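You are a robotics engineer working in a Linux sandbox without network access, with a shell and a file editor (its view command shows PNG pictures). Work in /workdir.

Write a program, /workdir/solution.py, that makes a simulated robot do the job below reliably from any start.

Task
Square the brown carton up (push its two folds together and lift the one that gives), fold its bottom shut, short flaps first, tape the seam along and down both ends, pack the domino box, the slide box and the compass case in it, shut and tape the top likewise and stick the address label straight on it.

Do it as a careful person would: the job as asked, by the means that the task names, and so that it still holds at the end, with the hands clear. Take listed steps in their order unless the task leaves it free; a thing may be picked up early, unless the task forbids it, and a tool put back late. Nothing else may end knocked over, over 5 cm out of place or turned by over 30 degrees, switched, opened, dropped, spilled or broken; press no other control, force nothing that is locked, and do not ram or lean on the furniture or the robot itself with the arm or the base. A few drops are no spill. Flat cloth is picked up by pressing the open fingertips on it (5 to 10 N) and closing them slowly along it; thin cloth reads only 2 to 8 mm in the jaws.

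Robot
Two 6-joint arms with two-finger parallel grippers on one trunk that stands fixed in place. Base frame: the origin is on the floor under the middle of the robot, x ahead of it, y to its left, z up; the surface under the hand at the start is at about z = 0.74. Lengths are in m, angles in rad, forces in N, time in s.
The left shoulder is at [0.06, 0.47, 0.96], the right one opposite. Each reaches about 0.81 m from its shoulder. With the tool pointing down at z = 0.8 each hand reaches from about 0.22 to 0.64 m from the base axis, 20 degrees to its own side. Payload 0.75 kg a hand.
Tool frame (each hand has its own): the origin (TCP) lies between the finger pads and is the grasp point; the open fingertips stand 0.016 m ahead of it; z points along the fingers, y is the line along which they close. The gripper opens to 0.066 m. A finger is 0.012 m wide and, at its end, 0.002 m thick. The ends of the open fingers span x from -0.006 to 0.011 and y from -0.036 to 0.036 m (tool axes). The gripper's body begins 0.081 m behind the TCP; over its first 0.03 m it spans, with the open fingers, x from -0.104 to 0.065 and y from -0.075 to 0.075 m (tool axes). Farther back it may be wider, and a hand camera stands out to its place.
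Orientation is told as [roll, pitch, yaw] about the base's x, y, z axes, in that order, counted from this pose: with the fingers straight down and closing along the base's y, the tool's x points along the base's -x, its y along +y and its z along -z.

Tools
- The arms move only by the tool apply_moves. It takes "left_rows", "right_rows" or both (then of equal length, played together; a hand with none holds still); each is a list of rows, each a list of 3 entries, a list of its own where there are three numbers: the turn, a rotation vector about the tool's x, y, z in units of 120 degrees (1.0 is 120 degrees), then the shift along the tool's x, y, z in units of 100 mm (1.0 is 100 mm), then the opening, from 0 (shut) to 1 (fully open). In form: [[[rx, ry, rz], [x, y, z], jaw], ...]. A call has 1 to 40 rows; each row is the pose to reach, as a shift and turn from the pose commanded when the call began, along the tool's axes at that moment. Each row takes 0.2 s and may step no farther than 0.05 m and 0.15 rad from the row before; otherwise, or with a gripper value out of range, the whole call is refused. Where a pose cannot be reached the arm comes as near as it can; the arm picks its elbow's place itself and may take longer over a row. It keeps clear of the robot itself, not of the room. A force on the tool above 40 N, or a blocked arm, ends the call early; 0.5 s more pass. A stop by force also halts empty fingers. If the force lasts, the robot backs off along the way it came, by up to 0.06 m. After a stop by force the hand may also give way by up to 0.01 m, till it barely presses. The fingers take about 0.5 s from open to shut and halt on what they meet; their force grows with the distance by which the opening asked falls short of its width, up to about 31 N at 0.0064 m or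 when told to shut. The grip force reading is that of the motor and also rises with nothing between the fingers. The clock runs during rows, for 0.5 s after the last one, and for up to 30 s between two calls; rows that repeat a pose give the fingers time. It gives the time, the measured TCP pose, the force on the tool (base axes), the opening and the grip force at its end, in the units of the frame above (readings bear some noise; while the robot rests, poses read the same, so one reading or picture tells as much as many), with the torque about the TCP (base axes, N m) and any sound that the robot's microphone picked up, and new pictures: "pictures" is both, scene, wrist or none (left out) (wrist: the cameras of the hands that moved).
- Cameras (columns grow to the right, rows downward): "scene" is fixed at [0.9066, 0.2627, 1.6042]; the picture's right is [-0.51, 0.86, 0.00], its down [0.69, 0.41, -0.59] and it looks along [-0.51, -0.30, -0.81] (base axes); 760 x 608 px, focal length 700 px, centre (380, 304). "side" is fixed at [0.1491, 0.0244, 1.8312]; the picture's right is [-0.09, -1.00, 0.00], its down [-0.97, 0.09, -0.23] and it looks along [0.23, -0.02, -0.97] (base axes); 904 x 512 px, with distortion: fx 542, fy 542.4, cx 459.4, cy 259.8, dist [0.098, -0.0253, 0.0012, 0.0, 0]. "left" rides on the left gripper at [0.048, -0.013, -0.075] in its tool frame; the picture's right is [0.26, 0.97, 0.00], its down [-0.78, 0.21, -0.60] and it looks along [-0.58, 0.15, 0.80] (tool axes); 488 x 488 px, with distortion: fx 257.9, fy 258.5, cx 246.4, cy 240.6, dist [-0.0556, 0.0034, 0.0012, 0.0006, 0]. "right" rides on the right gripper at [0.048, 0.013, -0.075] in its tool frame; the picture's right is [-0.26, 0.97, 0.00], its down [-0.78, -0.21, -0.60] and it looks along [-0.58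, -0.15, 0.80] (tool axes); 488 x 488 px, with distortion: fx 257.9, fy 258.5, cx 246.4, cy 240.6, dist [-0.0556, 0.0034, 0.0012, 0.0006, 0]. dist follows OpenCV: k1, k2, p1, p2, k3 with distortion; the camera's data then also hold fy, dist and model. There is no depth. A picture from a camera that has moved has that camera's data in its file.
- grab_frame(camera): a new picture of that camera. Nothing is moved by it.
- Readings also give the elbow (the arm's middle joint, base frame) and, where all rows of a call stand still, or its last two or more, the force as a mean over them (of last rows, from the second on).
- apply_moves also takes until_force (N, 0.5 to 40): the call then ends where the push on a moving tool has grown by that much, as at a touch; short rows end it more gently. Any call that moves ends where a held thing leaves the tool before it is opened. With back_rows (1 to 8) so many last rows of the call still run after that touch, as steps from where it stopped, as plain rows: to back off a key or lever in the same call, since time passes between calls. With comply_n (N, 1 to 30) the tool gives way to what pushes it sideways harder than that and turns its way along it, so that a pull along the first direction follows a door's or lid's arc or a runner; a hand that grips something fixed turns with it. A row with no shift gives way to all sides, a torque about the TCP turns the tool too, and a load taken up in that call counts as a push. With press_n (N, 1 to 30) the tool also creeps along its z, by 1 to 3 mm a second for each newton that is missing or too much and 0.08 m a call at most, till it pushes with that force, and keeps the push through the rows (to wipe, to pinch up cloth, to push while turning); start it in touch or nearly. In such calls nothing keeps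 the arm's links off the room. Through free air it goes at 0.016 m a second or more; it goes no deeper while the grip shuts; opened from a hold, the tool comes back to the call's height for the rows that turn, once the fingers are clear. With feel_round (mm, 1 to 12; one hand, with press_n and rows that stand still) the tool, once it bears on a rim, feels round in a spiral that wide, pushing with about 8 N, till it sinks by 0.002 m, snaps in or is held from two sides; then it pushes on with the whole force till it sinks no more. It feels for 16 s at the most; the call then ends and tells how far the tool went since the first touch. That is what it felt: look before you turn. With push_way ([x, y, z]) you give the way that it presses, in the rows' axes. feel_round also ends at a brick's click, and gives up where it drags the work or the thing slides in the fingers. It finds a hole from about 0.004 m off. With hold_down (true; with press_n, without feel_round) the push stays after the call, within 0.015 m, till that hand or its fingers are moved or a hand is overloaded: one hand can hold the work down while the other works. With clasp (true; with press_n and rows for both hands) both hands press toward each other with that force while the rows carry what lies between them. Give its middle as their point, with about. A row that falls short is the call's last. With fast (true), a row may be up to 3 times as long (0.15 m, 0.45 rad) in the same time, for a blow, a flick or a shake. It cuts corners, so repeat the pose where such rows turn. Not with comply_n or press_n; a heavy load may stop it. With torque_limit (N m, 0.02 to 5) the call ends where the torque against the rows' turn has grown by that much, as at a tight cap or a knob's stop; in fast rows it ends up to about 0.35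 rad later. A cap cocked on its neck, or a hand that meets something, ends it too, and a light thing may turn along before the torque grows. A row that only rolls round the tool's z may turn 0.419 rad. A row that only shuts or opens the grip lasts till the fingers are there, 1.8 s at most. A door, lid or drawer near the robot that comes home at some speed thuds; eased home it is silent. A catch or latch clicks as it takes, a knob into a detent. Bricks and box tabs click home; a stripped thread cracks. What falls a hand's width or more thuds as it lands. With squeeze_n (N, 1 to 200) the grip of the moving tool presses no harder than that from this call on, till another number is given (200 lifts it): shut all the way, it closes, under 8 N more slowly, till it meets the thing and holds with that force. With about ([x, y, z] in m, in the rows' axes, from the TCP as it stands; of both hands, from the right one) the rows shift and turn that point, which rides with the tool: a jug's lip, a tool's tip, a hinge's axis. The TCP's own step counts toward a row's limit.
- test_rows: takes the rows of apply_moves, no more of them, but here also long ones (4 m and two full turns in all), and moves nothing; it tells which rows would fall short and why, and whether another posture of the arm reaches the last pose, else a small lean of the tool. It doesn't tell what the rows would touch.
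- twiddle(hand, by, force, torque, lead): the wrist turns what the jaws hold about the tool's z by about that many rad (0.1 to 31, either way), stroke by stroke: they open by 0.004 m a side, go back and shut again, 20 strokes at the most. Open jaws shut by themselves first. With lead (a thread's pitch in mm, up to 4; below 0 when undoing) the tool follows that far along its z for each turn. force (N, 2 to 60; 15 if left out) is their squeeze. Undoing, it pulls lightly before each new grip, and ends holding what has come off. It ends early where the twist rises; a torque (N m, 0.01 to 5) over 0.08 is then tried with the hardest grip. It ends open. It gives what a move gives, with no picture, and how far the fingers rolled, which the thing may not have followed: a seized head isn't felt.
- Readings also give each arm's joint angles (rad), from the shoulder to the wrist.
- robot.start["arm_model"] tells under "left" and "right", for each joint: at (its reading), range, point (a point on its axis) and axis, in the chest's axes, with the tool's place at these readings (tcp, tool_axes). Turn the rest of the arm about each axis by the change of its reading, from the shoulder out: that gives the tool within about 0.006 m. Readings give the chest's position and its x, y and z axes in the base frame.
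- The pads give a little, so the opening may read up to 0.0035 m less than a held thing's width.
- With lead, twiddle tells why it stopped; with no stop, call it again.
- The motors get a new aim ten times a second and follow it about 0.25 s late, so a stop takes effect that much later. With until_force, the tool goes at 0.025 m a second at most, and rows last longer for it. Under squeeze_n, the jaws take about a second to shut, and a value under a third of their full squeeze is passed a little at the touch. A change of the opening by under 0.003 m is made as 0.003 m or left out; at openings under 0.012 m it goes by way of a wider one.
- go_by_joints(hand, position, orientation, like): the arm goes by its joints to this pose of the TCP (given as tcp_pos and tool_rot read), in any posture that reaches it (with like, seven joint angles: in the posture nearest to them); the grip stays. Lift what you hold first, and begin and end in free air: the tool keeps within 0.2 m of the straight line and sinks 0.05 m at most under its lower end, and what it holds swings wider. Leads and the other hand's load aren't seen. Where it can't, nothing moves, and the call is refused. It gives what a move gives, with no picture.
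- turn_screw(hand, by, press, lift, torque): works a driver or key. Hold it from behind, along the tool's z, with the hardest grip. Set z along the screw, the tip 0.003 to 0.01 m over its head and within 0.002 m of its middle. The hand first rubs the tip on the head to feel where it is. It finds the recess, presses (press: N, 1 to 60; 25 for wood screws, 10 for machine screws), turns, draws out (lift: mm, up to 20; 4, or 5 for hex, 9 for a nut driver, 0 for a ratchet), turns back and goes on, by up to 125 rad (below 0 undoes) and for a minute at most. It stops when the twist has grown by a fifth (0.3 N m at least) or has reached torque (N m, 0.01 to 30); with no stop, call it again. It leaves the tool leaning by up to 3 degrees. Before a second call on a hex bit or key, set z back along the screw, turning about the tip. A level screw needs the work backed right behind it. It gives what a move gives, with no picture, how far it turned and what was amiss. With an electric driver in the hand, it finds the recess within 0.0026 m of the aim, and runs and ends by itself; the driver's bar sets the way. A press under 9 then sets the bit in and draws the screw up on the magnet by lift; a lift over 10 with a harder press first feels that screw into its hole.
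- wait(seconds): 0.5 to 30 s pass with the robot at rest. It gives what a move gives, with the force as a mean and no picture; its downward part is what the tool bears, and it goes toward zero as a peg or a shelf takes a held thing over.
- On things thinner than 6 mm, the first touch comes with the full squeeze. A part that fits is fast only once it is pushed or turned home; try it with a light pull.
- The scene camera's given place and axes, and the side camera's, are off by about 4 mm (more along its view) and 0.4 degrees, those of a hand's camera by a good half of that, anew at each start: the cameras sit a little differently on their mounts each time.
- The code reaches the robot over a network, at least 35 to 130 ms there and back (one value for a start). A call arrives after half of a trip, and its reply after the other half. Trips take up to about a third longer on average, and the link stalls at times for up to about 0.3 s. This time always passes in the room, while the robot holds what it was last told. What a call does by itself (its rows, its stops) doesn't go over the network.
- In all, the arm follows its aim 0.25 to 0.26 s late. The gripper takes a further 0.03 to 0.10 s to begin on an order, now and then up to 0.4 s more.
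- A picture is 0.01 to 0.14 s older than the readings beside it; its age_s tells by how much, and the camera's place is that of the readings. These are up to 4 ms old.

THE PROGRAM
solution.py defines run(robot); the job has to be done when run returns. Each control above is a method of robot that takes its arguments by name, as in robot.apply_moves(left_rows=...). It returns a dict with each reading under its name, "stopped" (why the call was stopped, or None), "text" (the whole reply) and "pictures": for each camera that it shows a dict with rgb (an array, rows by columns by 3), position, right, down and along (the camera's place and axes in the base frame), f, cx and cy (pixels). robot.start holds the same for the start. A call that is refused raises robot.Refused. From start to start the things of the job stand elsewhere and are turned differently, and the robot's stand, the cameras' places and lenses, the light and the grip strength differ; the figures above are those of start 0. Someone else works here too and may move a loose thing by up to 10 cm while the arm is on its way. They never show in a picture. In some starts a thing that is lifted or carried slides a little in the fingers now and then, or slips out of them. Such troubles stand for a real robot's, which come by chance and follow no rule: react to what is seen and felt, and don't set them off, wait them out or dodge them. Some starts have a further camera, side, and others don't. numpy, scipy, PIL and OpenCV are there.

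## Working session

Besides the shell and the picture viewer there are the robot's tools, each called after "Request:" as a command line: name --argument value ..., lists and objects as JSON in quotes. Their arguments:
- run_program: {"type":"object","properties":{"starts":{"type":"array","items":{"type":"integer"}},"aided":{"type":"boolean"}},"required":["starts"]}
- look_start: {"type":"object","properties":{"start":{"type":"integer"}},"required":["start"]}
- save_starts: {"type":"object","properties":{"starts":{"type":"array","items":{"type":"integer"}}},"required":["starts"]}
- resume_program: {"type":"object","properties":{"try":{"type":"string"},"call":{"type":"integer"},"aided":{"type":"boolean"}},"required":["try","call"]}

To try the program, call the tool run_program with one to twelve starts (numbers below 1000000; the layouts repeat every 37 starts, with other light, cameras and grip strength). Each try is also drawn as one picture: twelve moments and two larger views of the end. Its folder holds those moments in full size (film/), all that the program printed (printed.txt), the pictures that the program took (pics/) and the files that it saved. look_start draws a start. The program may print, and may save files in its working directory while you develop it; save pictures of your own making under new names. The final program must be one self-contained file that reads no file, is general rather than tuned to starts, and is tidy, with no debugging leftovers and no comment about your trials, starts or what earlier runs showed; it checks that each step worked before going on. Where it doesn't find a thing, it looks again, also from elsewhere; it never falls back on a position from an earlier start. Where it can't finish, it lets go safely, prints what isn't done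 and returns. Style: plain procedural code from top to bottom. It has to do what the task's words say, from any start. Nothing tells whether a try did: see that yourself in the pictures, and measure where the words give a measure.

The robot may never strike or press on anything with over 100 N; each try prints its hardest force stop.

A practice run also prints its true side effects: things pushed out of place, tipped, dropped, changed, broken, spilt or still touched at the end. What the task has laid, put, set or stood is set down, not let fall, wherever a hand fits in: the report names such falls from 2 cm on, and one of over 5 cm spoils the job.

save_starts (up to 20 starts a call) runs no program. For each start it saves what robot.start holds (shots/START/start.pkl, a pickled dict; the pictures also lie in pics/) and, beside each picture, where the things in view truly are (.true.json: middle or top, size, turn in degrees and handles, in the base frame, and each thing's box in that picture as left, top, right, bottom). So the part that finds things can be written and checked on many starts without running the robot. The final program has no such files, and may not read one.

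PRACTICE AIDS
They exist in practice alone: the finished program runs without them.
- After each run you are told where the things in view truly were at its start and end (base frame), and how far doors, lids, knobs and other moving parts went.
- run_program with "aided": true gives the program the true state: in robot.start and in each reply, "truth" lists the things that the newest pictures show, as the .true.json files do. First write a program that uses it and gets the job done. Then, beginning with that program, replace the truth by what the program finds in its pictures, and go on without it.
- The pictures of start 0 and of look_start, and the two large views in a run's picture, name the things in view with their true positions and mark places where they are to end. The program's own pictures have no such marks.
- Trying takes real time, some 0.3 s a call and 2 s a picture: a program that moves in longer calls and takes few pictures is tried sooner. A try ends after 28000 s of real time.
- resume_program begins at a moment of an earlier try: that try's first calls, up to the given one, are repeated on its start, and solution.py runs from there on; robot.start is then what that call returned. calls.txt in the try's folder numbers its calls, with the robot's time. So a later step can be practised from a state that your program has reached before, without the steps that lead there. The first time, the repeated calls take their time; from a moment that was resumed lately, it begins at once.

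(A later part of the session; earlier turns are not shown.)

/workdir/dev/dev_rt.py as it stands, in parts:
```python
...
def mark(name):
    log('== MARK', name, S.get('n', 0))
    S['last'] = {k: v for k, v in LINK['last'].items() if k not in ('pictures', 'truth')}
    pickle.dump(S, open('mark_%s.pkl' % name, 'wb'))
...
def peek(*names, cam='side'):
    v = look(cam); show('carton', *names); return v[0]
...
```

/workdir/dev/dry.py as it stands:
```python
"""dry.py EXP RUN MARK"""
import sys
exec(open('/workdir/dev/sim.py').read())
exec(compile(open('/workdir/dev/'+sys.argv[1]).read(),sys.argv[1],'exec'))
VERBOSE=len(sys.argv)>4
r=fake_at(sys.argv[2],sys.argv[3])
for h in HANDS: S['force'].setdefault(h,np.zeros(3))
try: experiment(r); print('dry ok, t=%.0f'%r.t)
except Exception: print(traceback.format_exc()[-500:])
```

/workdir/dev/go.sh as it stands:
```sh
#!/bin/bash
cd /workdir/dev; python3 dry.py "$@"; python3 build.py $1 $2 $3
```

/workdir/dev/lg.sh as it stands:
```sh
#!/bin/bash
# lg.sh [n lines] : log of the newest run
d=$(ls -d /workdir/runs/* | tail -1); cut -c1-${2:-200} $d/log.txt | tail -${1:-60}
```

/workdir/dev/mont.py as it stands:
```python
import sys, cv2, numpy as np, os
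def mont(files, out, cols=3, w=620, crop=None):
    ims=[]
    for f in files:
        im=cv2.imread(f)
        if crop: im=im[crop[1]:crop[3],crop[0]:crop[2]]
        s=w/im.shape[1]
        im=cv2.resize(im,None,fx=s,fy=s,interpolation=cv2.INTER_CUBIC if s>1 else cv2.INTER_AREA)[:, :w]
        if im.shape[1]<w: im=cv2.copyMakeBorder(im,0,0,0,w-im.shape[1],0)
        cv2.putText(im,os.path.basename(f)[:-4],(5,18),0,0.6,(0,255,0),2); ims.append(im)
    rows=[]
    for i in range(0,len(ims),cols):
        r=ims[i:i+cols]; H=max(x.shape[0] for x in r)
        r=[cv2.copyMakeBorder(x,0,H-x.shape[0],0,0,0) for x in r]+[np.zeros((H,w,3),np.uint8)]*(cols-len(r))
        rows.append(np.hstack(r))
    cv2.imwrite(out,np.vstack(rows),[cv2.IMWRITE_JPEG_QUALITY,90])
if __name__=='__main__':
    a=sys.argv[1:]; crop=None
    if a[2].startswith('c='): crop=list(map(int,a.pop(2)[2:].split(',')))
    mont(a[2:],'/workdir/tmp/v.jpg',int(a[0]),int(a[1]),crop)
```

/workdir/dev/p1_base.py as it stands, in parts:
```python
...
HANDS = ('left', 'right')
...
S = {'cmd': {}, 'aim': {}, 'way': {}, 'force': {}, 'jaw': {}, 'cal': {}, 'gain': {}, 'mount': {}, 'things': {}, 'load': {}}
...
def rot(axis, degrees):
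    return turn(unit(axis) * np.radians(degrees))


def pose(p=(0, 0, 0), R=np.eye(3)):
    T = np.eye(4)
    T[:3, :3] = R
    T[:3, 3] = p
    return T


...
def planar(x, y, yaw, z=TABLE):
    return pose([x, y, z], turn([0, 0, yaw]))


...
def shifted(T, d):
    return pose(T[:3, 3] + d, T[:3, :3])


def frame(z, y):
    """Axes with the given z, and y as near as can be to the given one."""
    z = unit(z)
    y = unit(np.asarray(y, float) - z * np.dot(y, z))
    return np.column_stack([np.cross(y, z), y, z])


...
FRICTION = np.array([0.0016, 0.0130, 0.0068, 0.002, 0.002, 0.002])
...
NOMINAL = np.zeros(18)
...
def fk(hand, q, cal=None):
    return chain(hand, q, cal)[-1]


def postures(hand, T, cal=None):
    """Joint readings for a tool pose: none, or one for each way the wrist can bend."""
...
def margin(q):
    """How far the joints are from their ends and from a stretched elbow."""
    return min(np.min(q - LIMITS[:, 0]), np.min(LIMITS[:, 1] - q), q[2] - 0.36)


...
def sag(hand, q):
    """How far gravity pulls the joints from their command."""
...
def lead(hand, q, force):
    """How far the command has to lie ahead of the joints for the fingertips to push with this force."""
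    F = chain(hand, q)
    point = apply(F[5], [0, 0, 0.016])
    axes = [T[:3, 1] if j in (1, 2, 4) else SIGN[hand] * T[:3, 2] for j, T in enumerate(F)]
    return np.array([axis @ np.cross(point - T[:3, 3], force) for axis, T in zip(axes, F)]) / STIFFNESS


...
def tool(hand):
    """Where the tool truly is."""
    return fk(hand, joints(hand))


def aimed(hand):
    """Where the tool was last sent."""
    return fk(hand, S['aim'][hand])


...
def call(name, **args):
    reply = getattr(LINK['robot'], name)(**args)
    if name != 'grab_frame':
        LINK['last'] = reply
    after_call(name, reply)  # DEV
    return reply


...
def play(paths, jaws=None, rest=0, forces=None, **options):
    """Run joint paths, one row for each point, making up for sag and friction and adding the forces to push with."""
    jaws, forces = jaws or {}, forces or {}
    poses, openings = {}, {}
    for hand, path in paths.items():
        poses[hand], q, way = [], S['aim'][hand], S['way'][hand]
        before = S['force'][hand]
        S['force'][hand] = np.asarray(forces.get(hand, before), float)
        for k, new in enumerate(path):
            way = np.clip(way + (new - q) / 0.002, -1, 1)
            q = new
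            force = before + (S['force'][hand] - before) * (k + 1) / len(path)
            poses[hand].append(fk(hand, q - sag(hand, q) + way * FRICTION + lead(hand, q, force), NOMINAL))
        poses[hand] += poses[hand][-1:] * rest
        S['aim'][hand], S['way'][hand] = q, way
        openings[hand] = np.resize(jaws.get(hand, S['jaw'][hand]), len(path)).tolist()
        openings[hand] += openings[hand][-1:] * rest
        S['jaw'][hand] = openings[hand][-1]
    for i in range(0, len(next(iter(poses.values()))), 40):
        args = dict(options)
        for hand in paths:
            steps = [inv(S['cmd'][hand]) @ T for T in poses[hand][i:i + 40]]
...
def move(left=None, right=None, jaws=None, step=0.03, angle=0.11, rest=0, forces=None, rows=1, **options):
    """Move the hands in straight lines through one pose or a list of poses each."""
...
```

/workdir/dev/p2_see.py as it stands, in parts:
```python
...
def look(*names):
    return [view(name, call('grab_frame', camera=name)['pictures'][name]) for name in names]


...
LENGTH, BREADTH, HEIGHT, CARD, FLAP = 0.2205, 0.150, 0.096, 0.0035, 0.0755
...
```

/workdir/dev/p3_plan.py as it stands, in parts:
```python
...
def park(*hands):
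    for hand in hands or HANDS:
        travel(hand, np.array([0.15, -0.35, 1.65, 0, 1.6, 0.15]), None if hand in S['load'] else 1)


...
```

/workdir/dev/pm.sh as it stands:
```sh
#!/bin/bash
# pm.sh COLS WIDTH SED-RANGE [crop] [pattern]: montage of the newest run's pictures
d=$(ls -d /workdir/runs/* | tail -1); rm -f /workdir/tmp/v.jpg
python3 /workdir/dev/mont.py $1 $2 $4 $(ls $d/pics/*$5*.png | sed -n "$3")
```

```bash
cd /workdir/dev; python3 - <<'EOF'
s=open('p1_base.py').read()
s=s.replace('''        for k, new in enumerate(path):
            way = np.clip(way + (new - q) / 0.002, -1, 1)
            q = new
            force = before + (S['force'][hand] - before) * (k + 1) / len(path)
            poses[hand].append(fk(hand, q - sag(hand, q) + way * FRICTION + lead(hand, q, force), NOMINAL))
''','''        ahead = q + lead(hand, q, before)
        for k, q in enumerate(path):
            behind, ahead = ahead, q + lead(hand, q, before + (S['force'][hand] - before) * (k + 1) / len(path))
            way = np.clip(way + (ahead - behind) / 0.002, -1, 1)
            poses[hand].append(fk(hand, ahead - sag(hand, q) + way * FRICTION, NOMINAL))
''')
open('p1_base.py','w').write(s)
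EOF
cat > x4.py <<'EOF'
def experiment(robot):
    F=planar(*S['flat']); u=F[:3,0]; half=(LENGTH+BREADTH)/2
    move(right=shifted(tool('right'),-0.012*u),forces={'right':-18*Z-3*u},rows=6); T0=tool('right'); peek()
    move(left=shifted(aimed('left'),-0.03*u+0.02*Z),forces={'left':0*u}); park('left'); peek(); mark('held')
    def at(t):
        a=np.radians([90,t]); return shifted(T0,0.15*(np.diff(np.cos(a))*u+np.diff(np.sin(a))*Z))
    last=90
    for t,f in ((110,12),(135,5),(150,3),(110,3),(90,0)):
        move(right=[at(x) for x in np.linspace(last,t,5)[1:]],step=0.008,forces={'right':-f*Z-2*u}); last=t; peek()
    move(right=shifted(aimed('right'),0.02*u+0.05*Z),step=0.01,forces={'right':0*Z}); peek(); call('wait',seconds=5); peek()
EOF
./go.sh x4.py 015 up
```

```text
dry ok, t=27
resume 015_start9 call 79
```

Request:
resume_program --try "015_start9" --call 79 --aided true

```text
start 9: the program ran to its end; ended at 148 s after 19 calls; force stops 0; side effects: lot carton right is still touched; picture: runs/017_start9/film.png
truly, at the start (base frame, m): brown carton middle [0.45, 0.067, 0.742], turned -90.0 degrees; domino box middle [0.402, 0.382, 0.758], turned 126.0 degrees; brown carton inside top [0.408, 0.067, 0.818], turned -90.0 degrees; slide box middle [0.284, 0.271, 0.758], turned -89.0 degrees; compass case middle [0.492, -0.448, 0.755], turned -164.0 degrees; address label middle [0.526, 0.308, 0.815], turned -90.0 degrees; brown carton back bottom flap middle [0.364, -0.082, 0.751], turned to 0.0 degrees (shut 90.0, open 0.0); label feeder middle [0.561, 0.307, 0.777], turned -90.0 degrees; brown carton back wall middle [0.45, -0.082, 0.751], turned to 178.0 degrees (shut 90.0, open 0.0); brown carton front bottom flap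 middle [0.364, 0.067, 0.742], turned to 0.0 degrees (shut 90.0, open 0.0); brown carton back top flap middle [0.536, -0.082, 0.751], turned to 0.0 degrees (shut 90.0, open 0.0); brown carton left bottom flap middle [0.368, 0.103, 0.748], turned to 0.0 degrees (shut 90.0, open 0.0); blue tape gun middle [0.454, -0.304, 0.769], turned 10.0 degrees; brown carton left wall middle [0.45, 0.103, 0.748], turned to 2.0 degrees (shut 90.0, open 0.0); brown carton front top flap middle [0.536, 0.067, 0.742], turned to 0.0 degrees (shut 90.0, open 0.0); brown carton left top flap middle [0.532, 0.103, 0.748], turned to 0.0 degrees (shut 90.0, open 0.0)
truly, at the end (base frame, m): brown carton middle [0.455, -0.149, 0.785], turned -88.0 degrees; domino box middle [0.402, 0.382, 0.758], turned 126.0 degrees; slide box middle [0.284, 0.271, 0.758], turned -89.0 degrees; compass case middle [0.492, -0.448, 0.755], turned -164.0 degrees; address label middle [0.526, 0.308, 0.815], turned -90.0 degrees; brown carton back wall middle [0.452, -0.052, 0.903], turned to 73.3 degrees (shut 90.0, open 0.0); brown carton right wall middle [0.456, -0.203, 0.888], turned to 106.7 degrees (shut 90.0, open 0.0); brown carton back top flap middle [0.538, -0.049, 0.903], turned to 0.0 degrees (shut 90.0, open 0.0); brown carton back bottom flap middle [0.365, -0.054, 0.903], turned to 0.0 degrees (shut 90.0, open 0.0); brown carton right top flap middle [0.539, -0.201, 0.888], turned to -0.0 degrees (shut 90.0, open 0.0); brown carton right bottom flap middle [0.374, -0.206, 0.888], turned to -0.0 degrees (shut 90.0, open 0.0); brown carton front bottom flap middle [0.368, -0.152, 0.785], turned to 0.4 degrees (shut 90.0, open 0.0); brown carton left wall middle [0.45, 0.002, 0.8], turned to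 106.7 degrees (shut 90.0, open 0.0); brown carton left top flap middle [0.533, 0.005, 0.8], turned to -0.0 degrees (shut 90.0, open 0.0); brown carton left bottom flap middle [0.368, 0.0, 0.8], turned to -0.0 degrees (shut 90.0, open 0.0); blue tape gun middle [0.454, -0.304, 0.769], turned 10.0 degrees
truly, parts that move: brown carton back bottom flap turns from 90 (shut) to 0 (open) degrees: 0 at the start, 0 to 0 on the way, 0 at the end; brown carton back wall turns from 90 (shut) to 0 (open) degrees: 178 at the start, 45 to 178 on the way, 73.3 at the end; brown carton front bottom flap turns from 90 (shut) to 0 (open) degrees: 0 at the start, 0 to 0.4 on the way, 0.4 at the end; brown carton back top flap turns from 90 (shut) to 0 (open) degrees: 0 at the start, 0 to 0 on the way, 0 at the end; brown carton left bottom flap turns from 90 (shut) to 0 (open) degrees: 0 at the start, 0 to 0 on the way, -0 at the end; brown carton left wall turns from 90 (shut) to 0 (open) degrees: 2 at the start, 2 to 135 on the way, 106.7 at the end; brown carton front top flap turns from 90 (shut) to 0 (open) degrees: 0 at the start, 0 to 0 on the way, 0 at the end; brown carton left top flap turns from 90 (shut) to 0 (open) degrees: 0 at the start, 0 to 0 on the way, -0 at the end
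```

```bash
cd /workdir/dev; ./lg.sh 30
```

```text
#80 t=122 | l [0.453 0.1 0.753] e[ 5 6 -1] r[ 0.2 -0. 0.7] F[2 2 3] w0.0 | r [ 0.451 -0.109 0.918] e[ 0 -1 1] r[-0. -0.4 0.1] F[-1 -3 21] w65.4
     C [0.454, -0.023, 0.743] yaw -89.0 tilt 1 corner 90 90 bottom 0,-0,0,0 top ?,-0,0,0
#82 t=123 | l [0.45 0.126 0.772] e[ 1 2 -2] r[ 0.1 -0.1 0.1] F[ 3 -2 -3] w0.0
#83 t=127 | l [0.345 0.424 1.153] e[ 0 -1 4] r[-0.3 -0.7 -0.1] F[ 0 0 -1] w65.9
     C [0.453, -0.023, 0.742] yaw -89.0 tilt 0 corner 90 90 bottom 0,-0,0,0 top ?,-0,0,0
== MARK held 84
#85 t=129 | r [ 0.449 -0.054 0.909] e[-2 4 0] r[ 0.2 -0.5 0.9] F[ 3 1 12] w65.0
     C [0.453, -0.023, 0.742] yaw -89.0 tilt 0 corner 111 111 bottom 0,-0,0,0 top ?,-0,0,0
#87 t=132 | r [ 0.447 -0.002 0.876] e[-4 1 2] r[-0.4 0.2 0.4] F[-6 -7 7] w65.9
     C [0.451, -0.024, 0.742] yaw -89.0 tilt 0 corner 135 135 bottom 0,-0,0,0 top ?,-0,0,0
#89 t=135 | r [0.459 0.021 0.876] e[ 8 0 33] r[ 2.1 -1.1 -1.3] F[ -8 -16 24] w65.9
     C [0.463, 0.0, 0.742] yaw -90.0 tilt 0 corner 135 135 bottom 0,-0,0,0 top ?,-0,0,0
#91 t=139 | r [ 0.446 -0.052 0.903] e[-6 5 -6] r[-0.4 0.8 0.7] F[5 5 0] w65.9
     C [0.446, -0.047, 0.746] yaw -88.0 tilt 2 corner 120 120 bottom 0,-0,0,0 top ?,-0,0,0
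#93 t=141 | r [ 0.447 -0.104 0.917] e[-4 5 -2] r[0.1 0.3 0.8] F[5 4 0] w65.9
     C [0.449, -0.097, 0.751] yaw -88.0 tilt 5 corner 116 116 bottom 0,-0,0,0 top ?,-0,0,0
#95 t=143 | r [ 0.45 -0.128 0.967] e[-1 1 -1] r[-0. 0.1 0.3] F[ 0 0 -2] w65.9
     C [0.453, -0.139, 0.78] yaw -88.0 tilt 20 corner 105 105 bottom 0,-0,0,0 top ?,-0,0,0
#97 t=148
     C [0.455, -0.149, 0.785] yaw -88.0 tilt 23 corner 107 107 bottom 0,-0,0,-0 top ?,-0,0,-0
```

```bash
cd /workdir/dev; ls ../runs/017_start9/film; python3 mont.py 3 520 c=200,150,600,450 $(ls ../runs/017_start9/film/*.png | sed -n '7p;9p;11p')
```

```text
00_119s.png
01_119s.png
02_127s.png
03_127s.png
04_127s.png
05_135s.png
06_135s.png
07_143s.png
08_143s.png
09_143s.png
10_148s.png
11_148s.png
```

View /workdir/tmp/v.jpg

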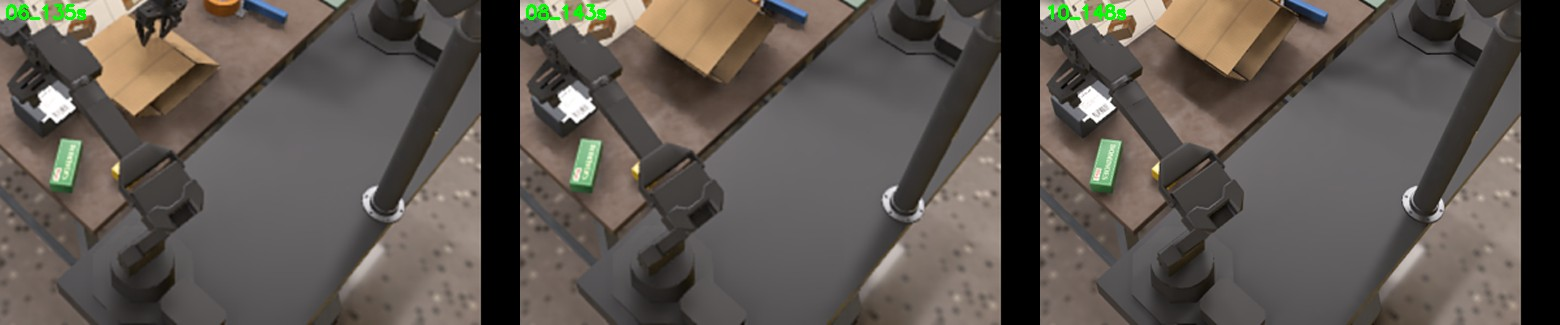

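```bash
cd /workdir/dev; cat > x4.py <<'EOF'
def experiment(robot):
    F=planar(*S['flat']); u=F[:3,0]; half=(LENGTH+BREADTH)/2
    T0=aimed('right')
    def at(t):
        a=np.radians([90,t]); return shifted(T0,0.15*(np.diff(np.cos(a))*u+np.diff(np.sin(a))*Z))
    last=90
    for t,f in ((110,12),(131,5),(110,3),(92,0)):
        move(right=[at(x) for x in np.linspace(last,t,5)[1:]],step=0.008,forces={'right':-f*Z-1*u}); last=t; peek(cam='right' if t>120 else 'side')
    look('right')
    move(right=shifted(aimed('right'),0.015*u+0.03*Z),step=0.01,forces={'right':0*Z}); peek(); call('wait',seconds=15); peek(); park('right'); peek(); look('scene'); move(jaws={'left':1}); mark('square')
EOF
./go.sh x4.py 017 held
```

```text
dry ok, t=29
resume 017_start9 call 84
```

Request:
resume_program --try "017_start9" --call 84 --aided true

```text
start 9: the program ran to its end; ended at 158 s after 17 calls; force stops 0; side effects: none; picture: runs/018_start9/film.png
truly, at the start (base frame, m): brown carton middle [0.45, 0.067, 0.742], turned -90.0 degrees; domino box middle [0.402, 0.382, 0.758], turned 126.0 degrees; brown carton inside top [0.408, 0.067, 0.818], turned -90.0 degrees; slide box middle [0.284, 0.271, 0.758], turned -89.0 degrees; compass case middle [0.492, -0.448, 0.755], turned -164.0 degrees; address label middle [0.526, 0.308, 0.815], turned -90.0 degrees; brown carton back bottom flap middle [0.364, -0.082, 0.751], turned to 0.0 degrees (shut 90.0, open 0.0); label feeder middle [0.561, 0.307, 0.777], turned -90.0 degrees; brown carton back wall middle [0.45, -0.082, 0.751], turned to 178.0 degrees (shut 90.0, open 0.0); brown carton front bottom flap middle [0.364, 0.067, 0.742], turned to 0.0 degrees (shut 90.0, open 0.0); brown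 carton back top flap middle [0.536, -0.082, 0.751], turned to 0.0 degrees (shut 90.0, open 0.0); brown carton left bottom flap middle [0.368, 0.103, 0.748], turned to 0.0 degrees (shut 90.0, open 0.0); blue tape gun middle [0.454, -0.304, 0.769], turned 10.0 degrees; brown carton left wall middle [0.45, 0.103, 0.748], turned to 2.0 degrees (shut 90.0, open 0.0); brown carton front top flap middle [0.536, 0.067, 0.742], turned to 0.0 degrees (shut 90.0, open 0.0); brown carton left top flap middle [0.532, 0.103, 0.748], turned to 0.0 degrees (shut 90.0, open 0.0)
truly, at the end (base frame, m): brown carton middle [0.451, -0.033, 0.742], turned -89.0 degrees; domino box middle [0.402, 0.382, 0.758], turned 126.0 degrees; slide box middle [0.284, 0.271, 0.758], turned -89.0 degrees; compass case middle [0.492, -0.448, 0.755], turned -164.0 degrees; address label middle [0.526, 0.308, 0.815], turned -90.0 degrees; blue tape gun middle [0.454, -0.304, 0.769], turned 10.0 degrees; brown carton right bottom flap middle [0.37, -0.164, 0.816], turned to -0.0 degrees (shut 90.0, open 0.0); brown carton right wall middle [0.453, -0.163, 0.816], turned to 75.7 degrees (shut 90.0, open 0.0); brown carton back bottom flap middle [0.365, -0.071, 0.891], turned to 0.0 degrees (shut 90.0, open 0.0)
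truly, parts that move: brown carton back bottom flap turns from 90 (shut) to 0 (open) degrees: 0 at the start, 0 to 0 on the way, 0 at the end; brown carton back wall turns from 90 (shut) to 0 (open) degrees: 178 at the start, 45.6 to 178 on the way, 104.3 at the end; brown carton front bottom flap turns from 90 (shut) to 0 (open) degrees: 0 at the start, 0 to 0 on the way, 0 at the end; brown carton back top flap turns from 90 (shut) to 0 (open) degrees: 0 at the start, 0 to 0 on the way, 0 at the end; brown carton left bottom flap turns from 90 (shut) to 0 (open) degrees: 0 at the start, 0 to 0 on the way, 0 at the end; brown carton left wall turns from 90 (shut) to 0 (open) degrees: 2 at the start, 2 to 134.4 on the way, 75.7 at the end; brown carton front top flap turns from 90 (shut) to 0 (open) degrees: 0 at the start, 0 to 0 on the way, 0 at the end; brown carton left top flap turns from 90 (shut) to 0 (open) degrees: 0 at the start, 0 to 0 on the way, 0 at the end
```

```bash
cd /workdir/dev; ./lg.sh 30; ./pm.sh 3 500 '2p;5p;9p'
```

```text
#85 t=129 | l [0.345 0.424 1.153] e[0 0 4] r[-0.2 -0.8 -0.1] F[ 1 0 -1] w65.9 | r [ 0.45 -0.055 0.909] e[-2 2 1] r[ 0.2 -0.4 0.8] F[ 2 1 13] w64.8
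     C [0.453, -0.023, 0.742] yaw -89.0 tilt 0 corner 111 111 bottom 0,-0,0,0 top ?,-0,0,0
#87 t=132 | r [ 0.444 -0.008 0.877] e[-7 2 -4] r[-0.6 0.6 0.7] F[-5 -4 2] w65.7
     C [0.45, -0.029, 0.742] yaw -89.0 tilt 0 corner 134 134 bottom 0,-0,0,0 top ?,-0,0,0
#89 t=134 | r [ 0.446 -0.053 0.905] e[-5 5 -4] r[-0.4 0.3 0.6] F[5 5 1] w65.9
     C [0.45, -0.033, 0.742] yaw -89.0 tilt 0 corner 116 116 bottom 0,-0,0,0 top ?,-0,0,0
#91 t=136 | r [ 0.449 -0.1 0.918] e[-3 3 0] r[-0.1 0.3 0.3] F[5 4 0] w65.9
     C [0.451, -0.033, 0.742] yaw -89.0 tilt 0 corner 97 97 bottom 0,-0,0,0 top ?,-0,0,0
#94 t=138 | r [ 0.453 -0.118 0.945] e[ 1 0 -3] r[-0.4 0.3 -0. ] F[ 0 0 -2] w65.9
     C [0.451, -0.033, 0.742] yaw -89.0 tilt 0 corner 76 76 bottom 0,-0,0,0 top ?,-0,0,0
#96 t=153
     C [0.451, -0.033, 0.742] yaw -89.0 tilt 0 corner 76 76 bottom 0,-0,0,0 top 0,-0,0,0
#98 t=157 | r [ 0.344 -0.427 1.15 ] e[-1 0 2] r[ 0.2 -0.4 0.2] F[ 2 -1 2] w65.9
     C [0.451, -0.033, 0.742] yaw -89.0 tilt 0 corner ? 76 bottom ?,-0,0,? top ?,?,?,?
#101 t=158 | l [0.344 0.425 1.155] e[-1 0 6] r[-0.2 -1.1 -0. ] F[0 0 0] w65.9
== MARK square 101
```

View /workdir/tmp/v.jpg

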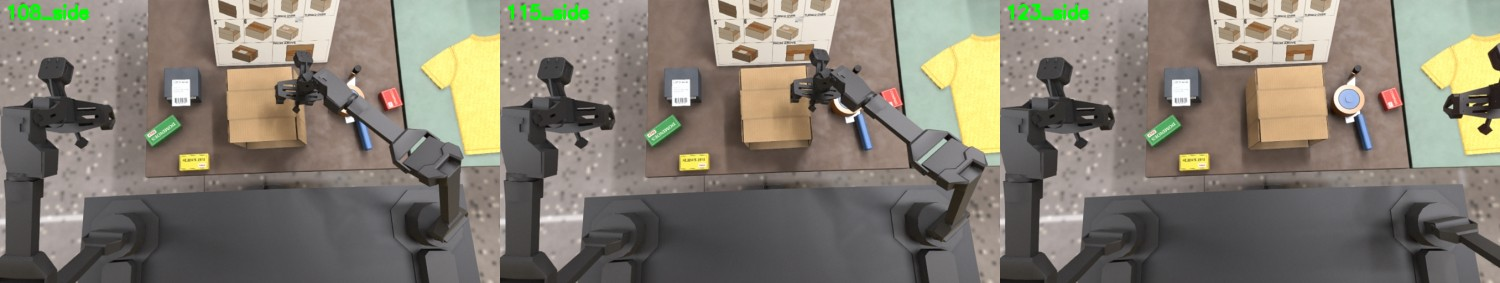

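```bash
cd /workdir/dev; cat > t7.py <<'EOF'
exec(open('/workdir/dev/off.py').read())
S['cal']={h:NOMINAL for h in HANDS}
def grip_pose(lean,flip,x=-0.062):
    a=np.radians(lean); R=frame([np.sin(a),0,-np.cos(a)],[0,-1 if flip else 1,0]); return pose([x,-0.017,0],R)
ROLLER=np.array([0.141,-0.05,0])
def gun_at(p,t,lean):
    # t travel direction, lean forward from upright
    a=np.radians(lean); x=-Z*np.cos(a)-t*np.sin(a); z=np.cross(x,-t*np.cos(a)+Z*np.sin(a)); R=np.column_stack([x,np.cross(z,x),z]); return pose(p-R@ROLLER,R)
for lean in (45,):
  for flip in (0,1):
    G=grip_pose(lean,flip)
    print('lean',lean,'flip',flip)
    for g in ((0.454,-0.304,10),(0.4,-0.14,-8),(0.51,-0.2,29),(0.427,-0.365,11)):
        print('  pick',[np.round(np.degrees(q)).astype(int).tolist() for q in postures('right',planar(g[0],g[1],np.radians(g[2]),0.769)@G) if margin(q)>0.05])
    for c,yaw in (((0.4,-0.05),180),((0.4,-0.1),180),((0.38,-0.05),160),((0.38,-0.1),200)):
        t=rot(Z,yaw)@X; c=np.r_[c,0.912]; print(' ',c,yaw)
        for s,z,l in ((-0.125,-0.04,-5),(-0.125,0.012,0),(0,0.012,30),(0.125,0.012,60),(0.125,-0.04,60)):
            print('     ',[np.round(np.degrees(q)).astype(int).tolist() for q in postures('right',gun_at(c+s*t+z*Z,t,l)@G) if margin(q)>0.0])
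EOF
python3 t7.py
```

```text
lean 45 flip 0
  pick [[30, 25, 146, 24, -37, -5]]
  pick [[68, 35, 116, -74, 46, 138], [68, 35, 116, 106, -46, -42]]
  pick [[29, 31, 126, 0, -22, 0]]
  pick [[16, 24, 156, 5, -45, 0]]
  [ 0.4   -0.05   0.912] 180
      []
      []
      [[55, -3, 98, 12, 34, 125], [55, -3, 98, -168, -34, -55]]
      [[103, -7, 125, -86, 50, -138], [103, -7, 125, 94, -50, 42]]
      [[103, -1, 130, -95, 50, -124], [103, -1, 130, 85, -50, 56]]
  [ 0.4   -0.1    0.912] 180
      []
      []
      [[49, -11, 106, 20, 35, 116], [49, -11, 106, -160, -35, -64]]
      [[106, -16, 134, -84, 52, -138], [106, -16, 134, 96, -52, 42]]
      [[106, -10, 140, -94, 52, -123], [106, -10, 140, 86, -52, 57]]
  [ 0.38  -0.05   0.912] 160
      [[26, 30, 56, 36, 65, 132], [26, 30, 56, -144, -65, -48]]
      [[29, 27, 50, 30, 69, 137], [29, 27, 50, -150, -69, -43]]
      [[68, 1, 93, 150, -41, 0]]
      [[105, 20, 89, -74, 70, -144], [105, 20, 89, 106, -70, 36]]
      [[105, 24, 94, -77, 68, -135], [105, 24, 94, 103, -68, 45]]
  [ 0.38  -0.1    0.912] 200
      []
      []
      [[39, -11, 106, 45, 52, 78], [39, -11, 106, -135, -52, -102]]
      [[98, -50, 154, -73, 28, -166], [98, -50, 154, 107, -28, 14]]
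      [[98, -43, 163, -101, 27, -134], [98, -43, 163, 79, -27, 46]]
lean 45 flip 1
  pick [[30, 25, 146, -156, 37, -5]]
  pick [[68, 35, 116, -74, 46, -42], [68, 35, 116, 106, -46, 138]]
  pick []
  pick []
  [ 0.4   -0.05   0.912] 180
      []
      []
      [[55, -3, 98, 12, 34, -55], [55, -3, 98, -168, -34, 125]]
      [[103, -7, 125, -86, 50, 42], [103, -7, 125, 94, -50, -138]]
      [[103, -1, 130, -95, 50, 56], [103, -1, 130, 85, -50, -124]]
  [ 0.4   -0.1    0.912] 180
      []
      []
      [[49, -11, 106, 20, 35, -64], [49, -11, 106, -160, -35, 116]]
      [[106, -16, 134, -84, 52, 42], [106, -16, 134, 96, -52, -138]]
      [[106, -10, 140, -94, 52, 57], [106, -10, 140, 86, -52, -123]]
  [ 0.38  -0.05   0.912] 160
      [[26, 30, 56, 36, 65, -48], [26, 30, 56, -144, -65, 132]]
      [[29, 27, 50, 30, 69, -43], [29, 27, 50, -150, -69, 137]]
      [[68, 1, 93, -30, 41, 0]]
      [[105, 20, 89, -74, 70, 36], [105, 20, 89, 106, -70, -144]]
      [[105, 24, 94, -77, 68, 45], [105, 24, 94, 103, -68, -135]]
  [ 0.38  -0.1    0.912] 200
      []
      []
      [[39, -11, 106, 45, 52, -102], [39, -11, 106, -135, -52, 78]]
      [[98, -50, 154, -73, 28, 14], [98, -50, 154, 107, -28, -166]]
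      [[98, -43, 163, -101, 27, 46], [98, -43, 163, 79, -27, -134]]
```

```bash
cd /workdir; ls; ls dev; wc -l dev/*.py; cat dev/p1_base.py
```

```text
dev
pics
runs
shots
solution.py
start0
tmp
build.py
calib.py
calib2.py
calres.pkl
dev_rt.py
dry.py
e1.py
e2.py
e3.py
e4.py
e5.py
go.sh
lg.sh
lib0.py
mont.py
off.py
p1_base.py
p2_see.py
p3_plan.py
p4_start.py
pm.sh
servo.py
sim.py
t1.py
t2.py
t3.py
t4.py
t5.py
t6.py
t7.py
vis.py
x1.py
x2.py
x3.py
x4.py
   26 dev/build.py
   59 dev/calib.py
   48 dev/calib2.py
   37 dev/dev_rt.py
    9 dev/dry.py
   12 dev/e1.py
   19 dev/e2.py
   17 dev/e3.py
   12 dev/e4.py
   24 dev/e5.py
  117 dev/lib0.py
   20 dev/mont.py
   43 dev/off.py
  316 dev/p1_base.py
  376 dev/p2_see.py
  118 dev/p3_plan.py
   53 dev/p4_start.py
   22 dev/servo.py
   32 dev/sim.py
   10 dev/t1.py
    8 dev/t2.py
   23 dev/t3.py
   22 dev/t4.py
    6 dev/t5.py
   17 dev/t6.py
   18 dev/t7.py
   41 dev/vis.py
    4 dev/x1.py
   23 dev/x2.py
   11 dev/x3.py
   10 dev/x4.py
 1553 total
"""Set up, pack, tape and label the brown carton."""
import cv2
import numpy as np
from scipy.ndimage import map_coordinates
from scipy.sparse.csgraph import dijkstra
from scipy.spatial.distance import cdist
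from scipy.spatial.transform import Rotation

TABLE = 0.74
X, Y, Z = np.eye(3)
DOWN = np.diag([-1.0, 1.0, -1.0])
HANDS = ('left', 'right')
SIGN = {'left': -1.0, 'right': 1.0}

# What the program knows: commands, calibration and where things are.
S = {'cmd': {}, 'aim': {}, 'way': {}, 'force': {}, 'jaw': {}, 'cal': {}, 'gain': {}, 'mount': {}, 'things': {}, 'load': {}}
LINK = {}


class Failed(Exception):
    """A step that can't be finished."""


# ---------------------------------------------------------------- geometry

def unit(v):
    v = np.asarray(v, float)
    return v / np.linalg.norm(v)


def turn(vector):
    return cv2.Rodrigues(np.asarray(vector, float))[0]


def rot(axis, degrees):
    return turn(unit(axis) * np.radians(degrees))


def pose(p=(0, 0, 0), R=np.eye(3)):
    T = np.eye(4)
    T[:3, :3] = R
    T[:3, 3] = p
    return T


def small(x):
    """Pose from a shift and a rotation vector."""
    return pose(x[:3], turn(x[3:6]))


def planar(x, y, yaw, z=TABLE):
    return pose([x, y, z], turn([0, 0, yaw]))


def yaw_of(T):
    return np.arctan2(T[1, 0], T[0, 0])


def wrap(angle):
    return (angle + np.pi) % (2 * np.pi) - np.pi


def inv(T):
    return pose(-T[:3, :3].T @ T[:3, 3], T[:3, :3].T)


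def apply(T, points):
    return np.asarray(points, float) @ T[:3, :3].T + T[:3, 3]


def shifted(T, d):
    return pose(T[:3, 3] + d, T[:3, :3])


def frame(z, y):
    """Axes with the given z, and y as near as can be to the given one."""
    z = unit(z)
    y = unit(np.asarray(y, float) - z * np.dot(y, z))
    return np.column_stack([np.cross(y, z), y, z])


def tip(p, R):
    """Tool pose that puts the middle between the fingertips at p."""
    return pose(np.asarray(p, float) - R @ [0.002, 0, 0.016], R)


def lattice(xs, ys, z, count=24):
    return np.stack(np.meshgrid(np.linspace(*xs, count), np.linspace(*ys, count), [z]), -1).reshape(-1, 3)


def rotvec(R):
    return Rotation.from_matrix(R).as_rotvec()


def between(A, B, t):
    R = A[:3, :3] @ turn(t * rotvec(A[:3, :3].T @ B[:3, :3]))
    return pose(A[:3, 3] + t * (B[:3, 3] - A[:3, 3]), R)


def gap(A, B):
    cos = (np.trace(A[:3, :3].T @ B[:3, :3]) - 1) / 2
    return np.linalg.norm(A[:3, 3] - B[:3, 3]), np.arccos(np.clip(cos, -1, 1))


# -------------------------------------------------------------- kinematics

LIMITS = np.array([[-3.054, 3.054], [-1.815, 1.222], [0.035, 3.107],
                   [-3.054, 3.054], [-1.833, 2.199], [-3.054, 3.054]])
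LINKS = np.array([[0, 0, 0], [0, 0, 0], [0.0595, 0, 0.3], [0, 0, 0.2], [0, 0, 0.1], [0, 0, 0.1997]])
STIFFNESS = np.array([70, 270, 240, 80, 120, 6.0])
FRICTION = np.array([0.0016, 0.0130, 0.0068, 0.002, 0.002, 0.002])
# An arm's calibration: joint offsets (6), base pose (6), camera mount (6).
ARM_PRIOR = np.r_[np.radians([1, 1, 1, 3, 3, 3]), [0.007] * 3, np.radians([0.8, 0.8, 0.01]),
                  [0.002] * 3, np.radians([0.25] * 3)]
NOMINAL = np.zeros(18)


def shoulder(hand, cal):
    return shifted(small(cal[6:12]), [0.06, -0.47 * SIGN[hand], 0.96])


def chain(hand, q, cal=None):
    """Frames of the six links; the last is the tool's."""
    cal = S['cal'][hand] if cal is None else cal
    T, frames = shoulder(hand, cal), []
    for j, angle in enumerate(q + cal[:6]):
        T = T @ pose(LINKS[j], turn(angle * (Y if j in (1, 2, 4) else SIGN[hand] * Z)))
        frames.append(T)
    return frames


def fk(hand, q, cal=None):
    return chain(hand, q, cal)[-1]


def postures(hand, T, cal=None):
    """Joint readings for a tool pose: none, or one for each way the wrist can bend."""
    cal = S['cal'][hand] if cal is None else cal
    s, T = SIGN[hand], inv(shoulder(hand, cal)) @ T
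    w = T[:3, 3] - LINKS[5, 2] * T[:3, 2]
    upper, lower, crank = np.hypot(0.3, 0.0595), 0.3, np.arctan2(0.0595, 0.3)
    cos = (w @ w - upper ** 2 - lower ** 2) / (2 * upper * lower)
    if abs(cos) > 1:
        return []
    waist, bend = np.arctan2(w[1], w[0]), np.arccos(cos)
    lift = np.arctan2(np.hypot(w[0], w[1]), w[2]) - np.arctan2(lower * np.sin(bend), upper + lower * cos) - crank
    M = (turn(waist * Z) @ turn((lift + bend + crank) * Y)).T @ T[:3, :3]
    pitch = np.arccos(np.clip(M[2, 2], -1, 1))
    return [wrap(np.array([s * waist, lift, bend + crank, s * np.arctan2(k * M[1, 2], k * M[0, 2]), k * pitch,
                           s * np.arctan2(k * M[2, 1], -k * M[2, 0])]) - cal[:6]) for k in (1, -1)]


def margin(q):
    """How far the joints are from their ends and from a stretched elbow."""
    return min(np.min(q - LIMITS[:, 0]), np.min(LIMITS[:, 1] - q), q[2] - 0.36)


def nearest(hand, T, like, cal=None):
    found = [q for q in postures(hand, T, cal) if margin(q) > 0.02]
    return min(found, key=lambda q: np.abs(q - like).sum()) if found else None


def sag(hand, q):
    """How far gravity pulls the joints from their command."""
    F = chain(hand, q, NOMINAL)
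    masses = [(1, 0.8, apply(F[1], [0.04, 0, 0.2])), (2, 0.32, apply(F[2], [0, 0, 0.1])),
              (2, 0.41, apply(F[3], [0, 0, 0.05])), (2, 0.7, apply(F[4], [0, 0, 0.1]))]
    out = np.zeros(6)
    for j in (1, 2):
        out[j] = 0.0026 * sum(F[j][:3, 1] @ np.cross(c - F[j][:3, 3], -9.81 * m * Z) for k, m, c in masses if k >= j)
    return out


def lead(hand, q, force):
    """How far the command has to lie ahead of the joints for the fingertips to push with this force."""
    F = chain(hand, q)
    point = apply(F[5], [0, 0, 0.016])
    axes = [T[:3, 1] if j in (1, 2, 4) else SIGN[hand] * T[:3, 2] for j, T in enumerate(F)]
    return np.array([axis @ np.cross(point - T[:3, 3], force) for axis, T in zip(axes, F)]) / STIFFNESS


def read_pose(hand, reply):
    return pose(reply[hand + '_tcp_pos'], Rotation.from_euler('xyz', reply[hand + '_tool_rot']).as_matrix() @ DOWN)


def joints(hand):
    """The joint readings, refined by the finer reading of the tool's place."""
    q = np.delete(LINK['last'][hand + '_joint angles'], 2)
    fine = min(postures(hand, read_pose(hand, LINK['last']), NOMINAL) or [q], key=lambda p: np.abs(p - q).sum())
    return fine if np.abs(fine - q).max() < 0.01 else q


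def tool(hand):
    """Where the tool truly is."""
    return fk(hand, joints(hand))


def aimed(hand):
    """Where the tool was last sent."""
    return fk(hand, S['aim'][hand])


def width(hand):
    return LINK['last'][hand + '_width']


# ------------------------------------------------------------------ motion

def call(name, **args):
    reply = getattr(LINK['robot'], name)(**args)
    if name != 'grab_frame':
        LINK['last'] = reply
    after_call(name, reply)  # DEV
    return reply


def resync(hand, q=None):
    """Give the arm a command that is known exactly: this posture, or to stay where it is."""
    q = joints(hand) if q is None else q
    T = fk(hand, q - sag(hand, q), NOMINAL)
    call('go_by_joints', hand=hand, position=T[:3, 3].tolist(), like=np.insert(q, 2, 0).tolist(),
         orientation=Rotation.from_matrix(T[:3, :3] @ DOWN).as_euler('xyz').tolist())
    S['cmd'][hand], S['aim'][hand], S['way'][hand], S['force'][hand] = T, q, np.zeros(6), np.zeros(3)


def follow(hand, poses, start=None):
    """Joint path through the poses, or None if the arm can't follow them."""
    q, path = S['aim'][hand] if start is None else start, []
    for T in poses:
        new = nearest(hand, T, q)
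        if new is None or np.abs(new - q).max() > 0.9:
            return None
        q = new
        path.append(q)
    return path


def subdivide(ways, step, angle, rows=1):
    """Cut the hands' way points into common small steps."""
    out = {hand: [] for hand in ways}
    for k in range(max(len(way) for way in ways.values()) - 1):
        legs = {hand: (way[min(k, len(way) - 1)], way[min(k + 1, len(way) - 1)]) for hand, way in ways.items()}
        sizes = [gap(*leg) for leg in legs.values()]
        n = int(max(rows, *(np.ceil(max(d / step, a / angle) - 1e-6) for d, a in sizes)))
        for hand, leg in legs.items():
            out[hand] += [between(*leg, (i + 1) / n) for i in range(n)]
    return out


def play(paths, jaws=None, rest=0, forces=None, **options):
    """Run joint paths, one row for each point, making up for sag and friction and adding the forces to push with."""
    jaws, forces = jaws or {}, forces or {}
    poses, openings = {}, {}
    for hand, path in paths.items():
        poses[hand], q, way = [], S['aim'][hand], S['way'][hand]
        before = S['force'][hand]
        S['force'][hand] = np.asarray(forces.get(hand, before), float)
        ahead = q + lead(hand, q, before)
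        for k, q in enumerate(path):
            behind, ahead = ahead, q + lead(hand, q, before + (S['force'][hand] - before) * (k + 1) / len(path))
            way = np.clip(way + (ahead - behind) / 0.002, -1, 1)
            poses[hand].append(fk(hand, ahead - sag(hand, q) + way * FRICTION, NOMINAL))
        poses[hand] += poses[hand][-1:] * rest
        S['aim'][hand], S['way'][hand] = q, way
        openings[hand] = np.resize(jaws.get(hand, S['jaw'][hand]), len(path)).tolist()
        openings[hand] += openings[hand][-1:] * rest
        S['jaw'][hand] = openings[hand][-1]
    for i in range(0, len(next(iter(poses.values()))), 40):
        args = dict(options)
        for hand in paths:
            steps = [inv(S['cmd'][hand]) @ T for T in poses[hand][i:i + 40]]
            args[hand + '_rows'] = [[(rotvec(D[:3, :3]) / np.radians(120)).tolist(), (10 * D[:3, 3]).tolist(), jaw]
                                    for D, jaw in zip(steps, openings[hand][i:i + 40])]
            S['cmd'][hand] = poses[hand][i:i + 40][-1]
        reply = call('apply_moves', **args)
        if reply['stopped'] or 'out of reach' in reply['text']:
            for hand in paths:
                resync(hand)
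            return False
    return True


def move(left=None, right=None, jaws=None, step=0.03, angle=0.11, rest=0, forces=None, rows=1, **options):
    """Move the hands in straight lines through one pose or a list of poses each."""
    goals = {'left': left, 'right': right}
    ways = {}
    for hand in HANDS:
        if goals[hand] is not None or hand in (jaws or {}) or hand in (forces or {}):
            goal = aimed(hand) if goals[hand] is None else goals[hand]
            ways[hand] = [aimed(hand)] + (goal if isinstance(goal, list) else [goal])
    paths = {hand: follow(hand, poses) for hand, poses in subdivide(ways, step, angle, rows).items()}
    for hand, path in paths.items():
        if path is None:
            raise Failed('the %s arm does not reach' % hand)
    return play(paths, jaws, rest, forces, **options)


def swing(goals, jaws=None, speed=1.0):
    """Move by joints, through one posture or a list of postures for each hand."""
    ways = {hand: [S['aim'][hand]] + (goal if isinstance(goal, list) else [goal]) for hand, goal in goals.items()}
    paths = {hand: [] for hand in goals}
    for k in range(max(len(way) for way in ways.values()) - 1):
        legs = {hand: (way[min(k, len(way) - 1)], way[min(k + 1, len(way) - 1)]) for hand, way in ways.items()}
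        n = 1
        for hand, (a, b) in legs.items():
            poses = [fk(hand, a + t * (b - a)) for t in np.linspace(0, 1, 9)]
            d, r = 8 * np.max([gap(A, B) for A, B in zip(poses, poses[1:])], 0)
            n = max(n, int(np.ceil(max(d / 0.033, r / 0.115, np.abs(b - a).max() / 0.2) / speed)))
        for hand, (a, b) in legs.items():
            paths[hand] += [a + (i + 1) / n * (b - a) for i in range(n)]
    return play(paths, jaws)


def grip(rest=3, **jaws):
    return move(jaws=jaws, rest=rest)
```

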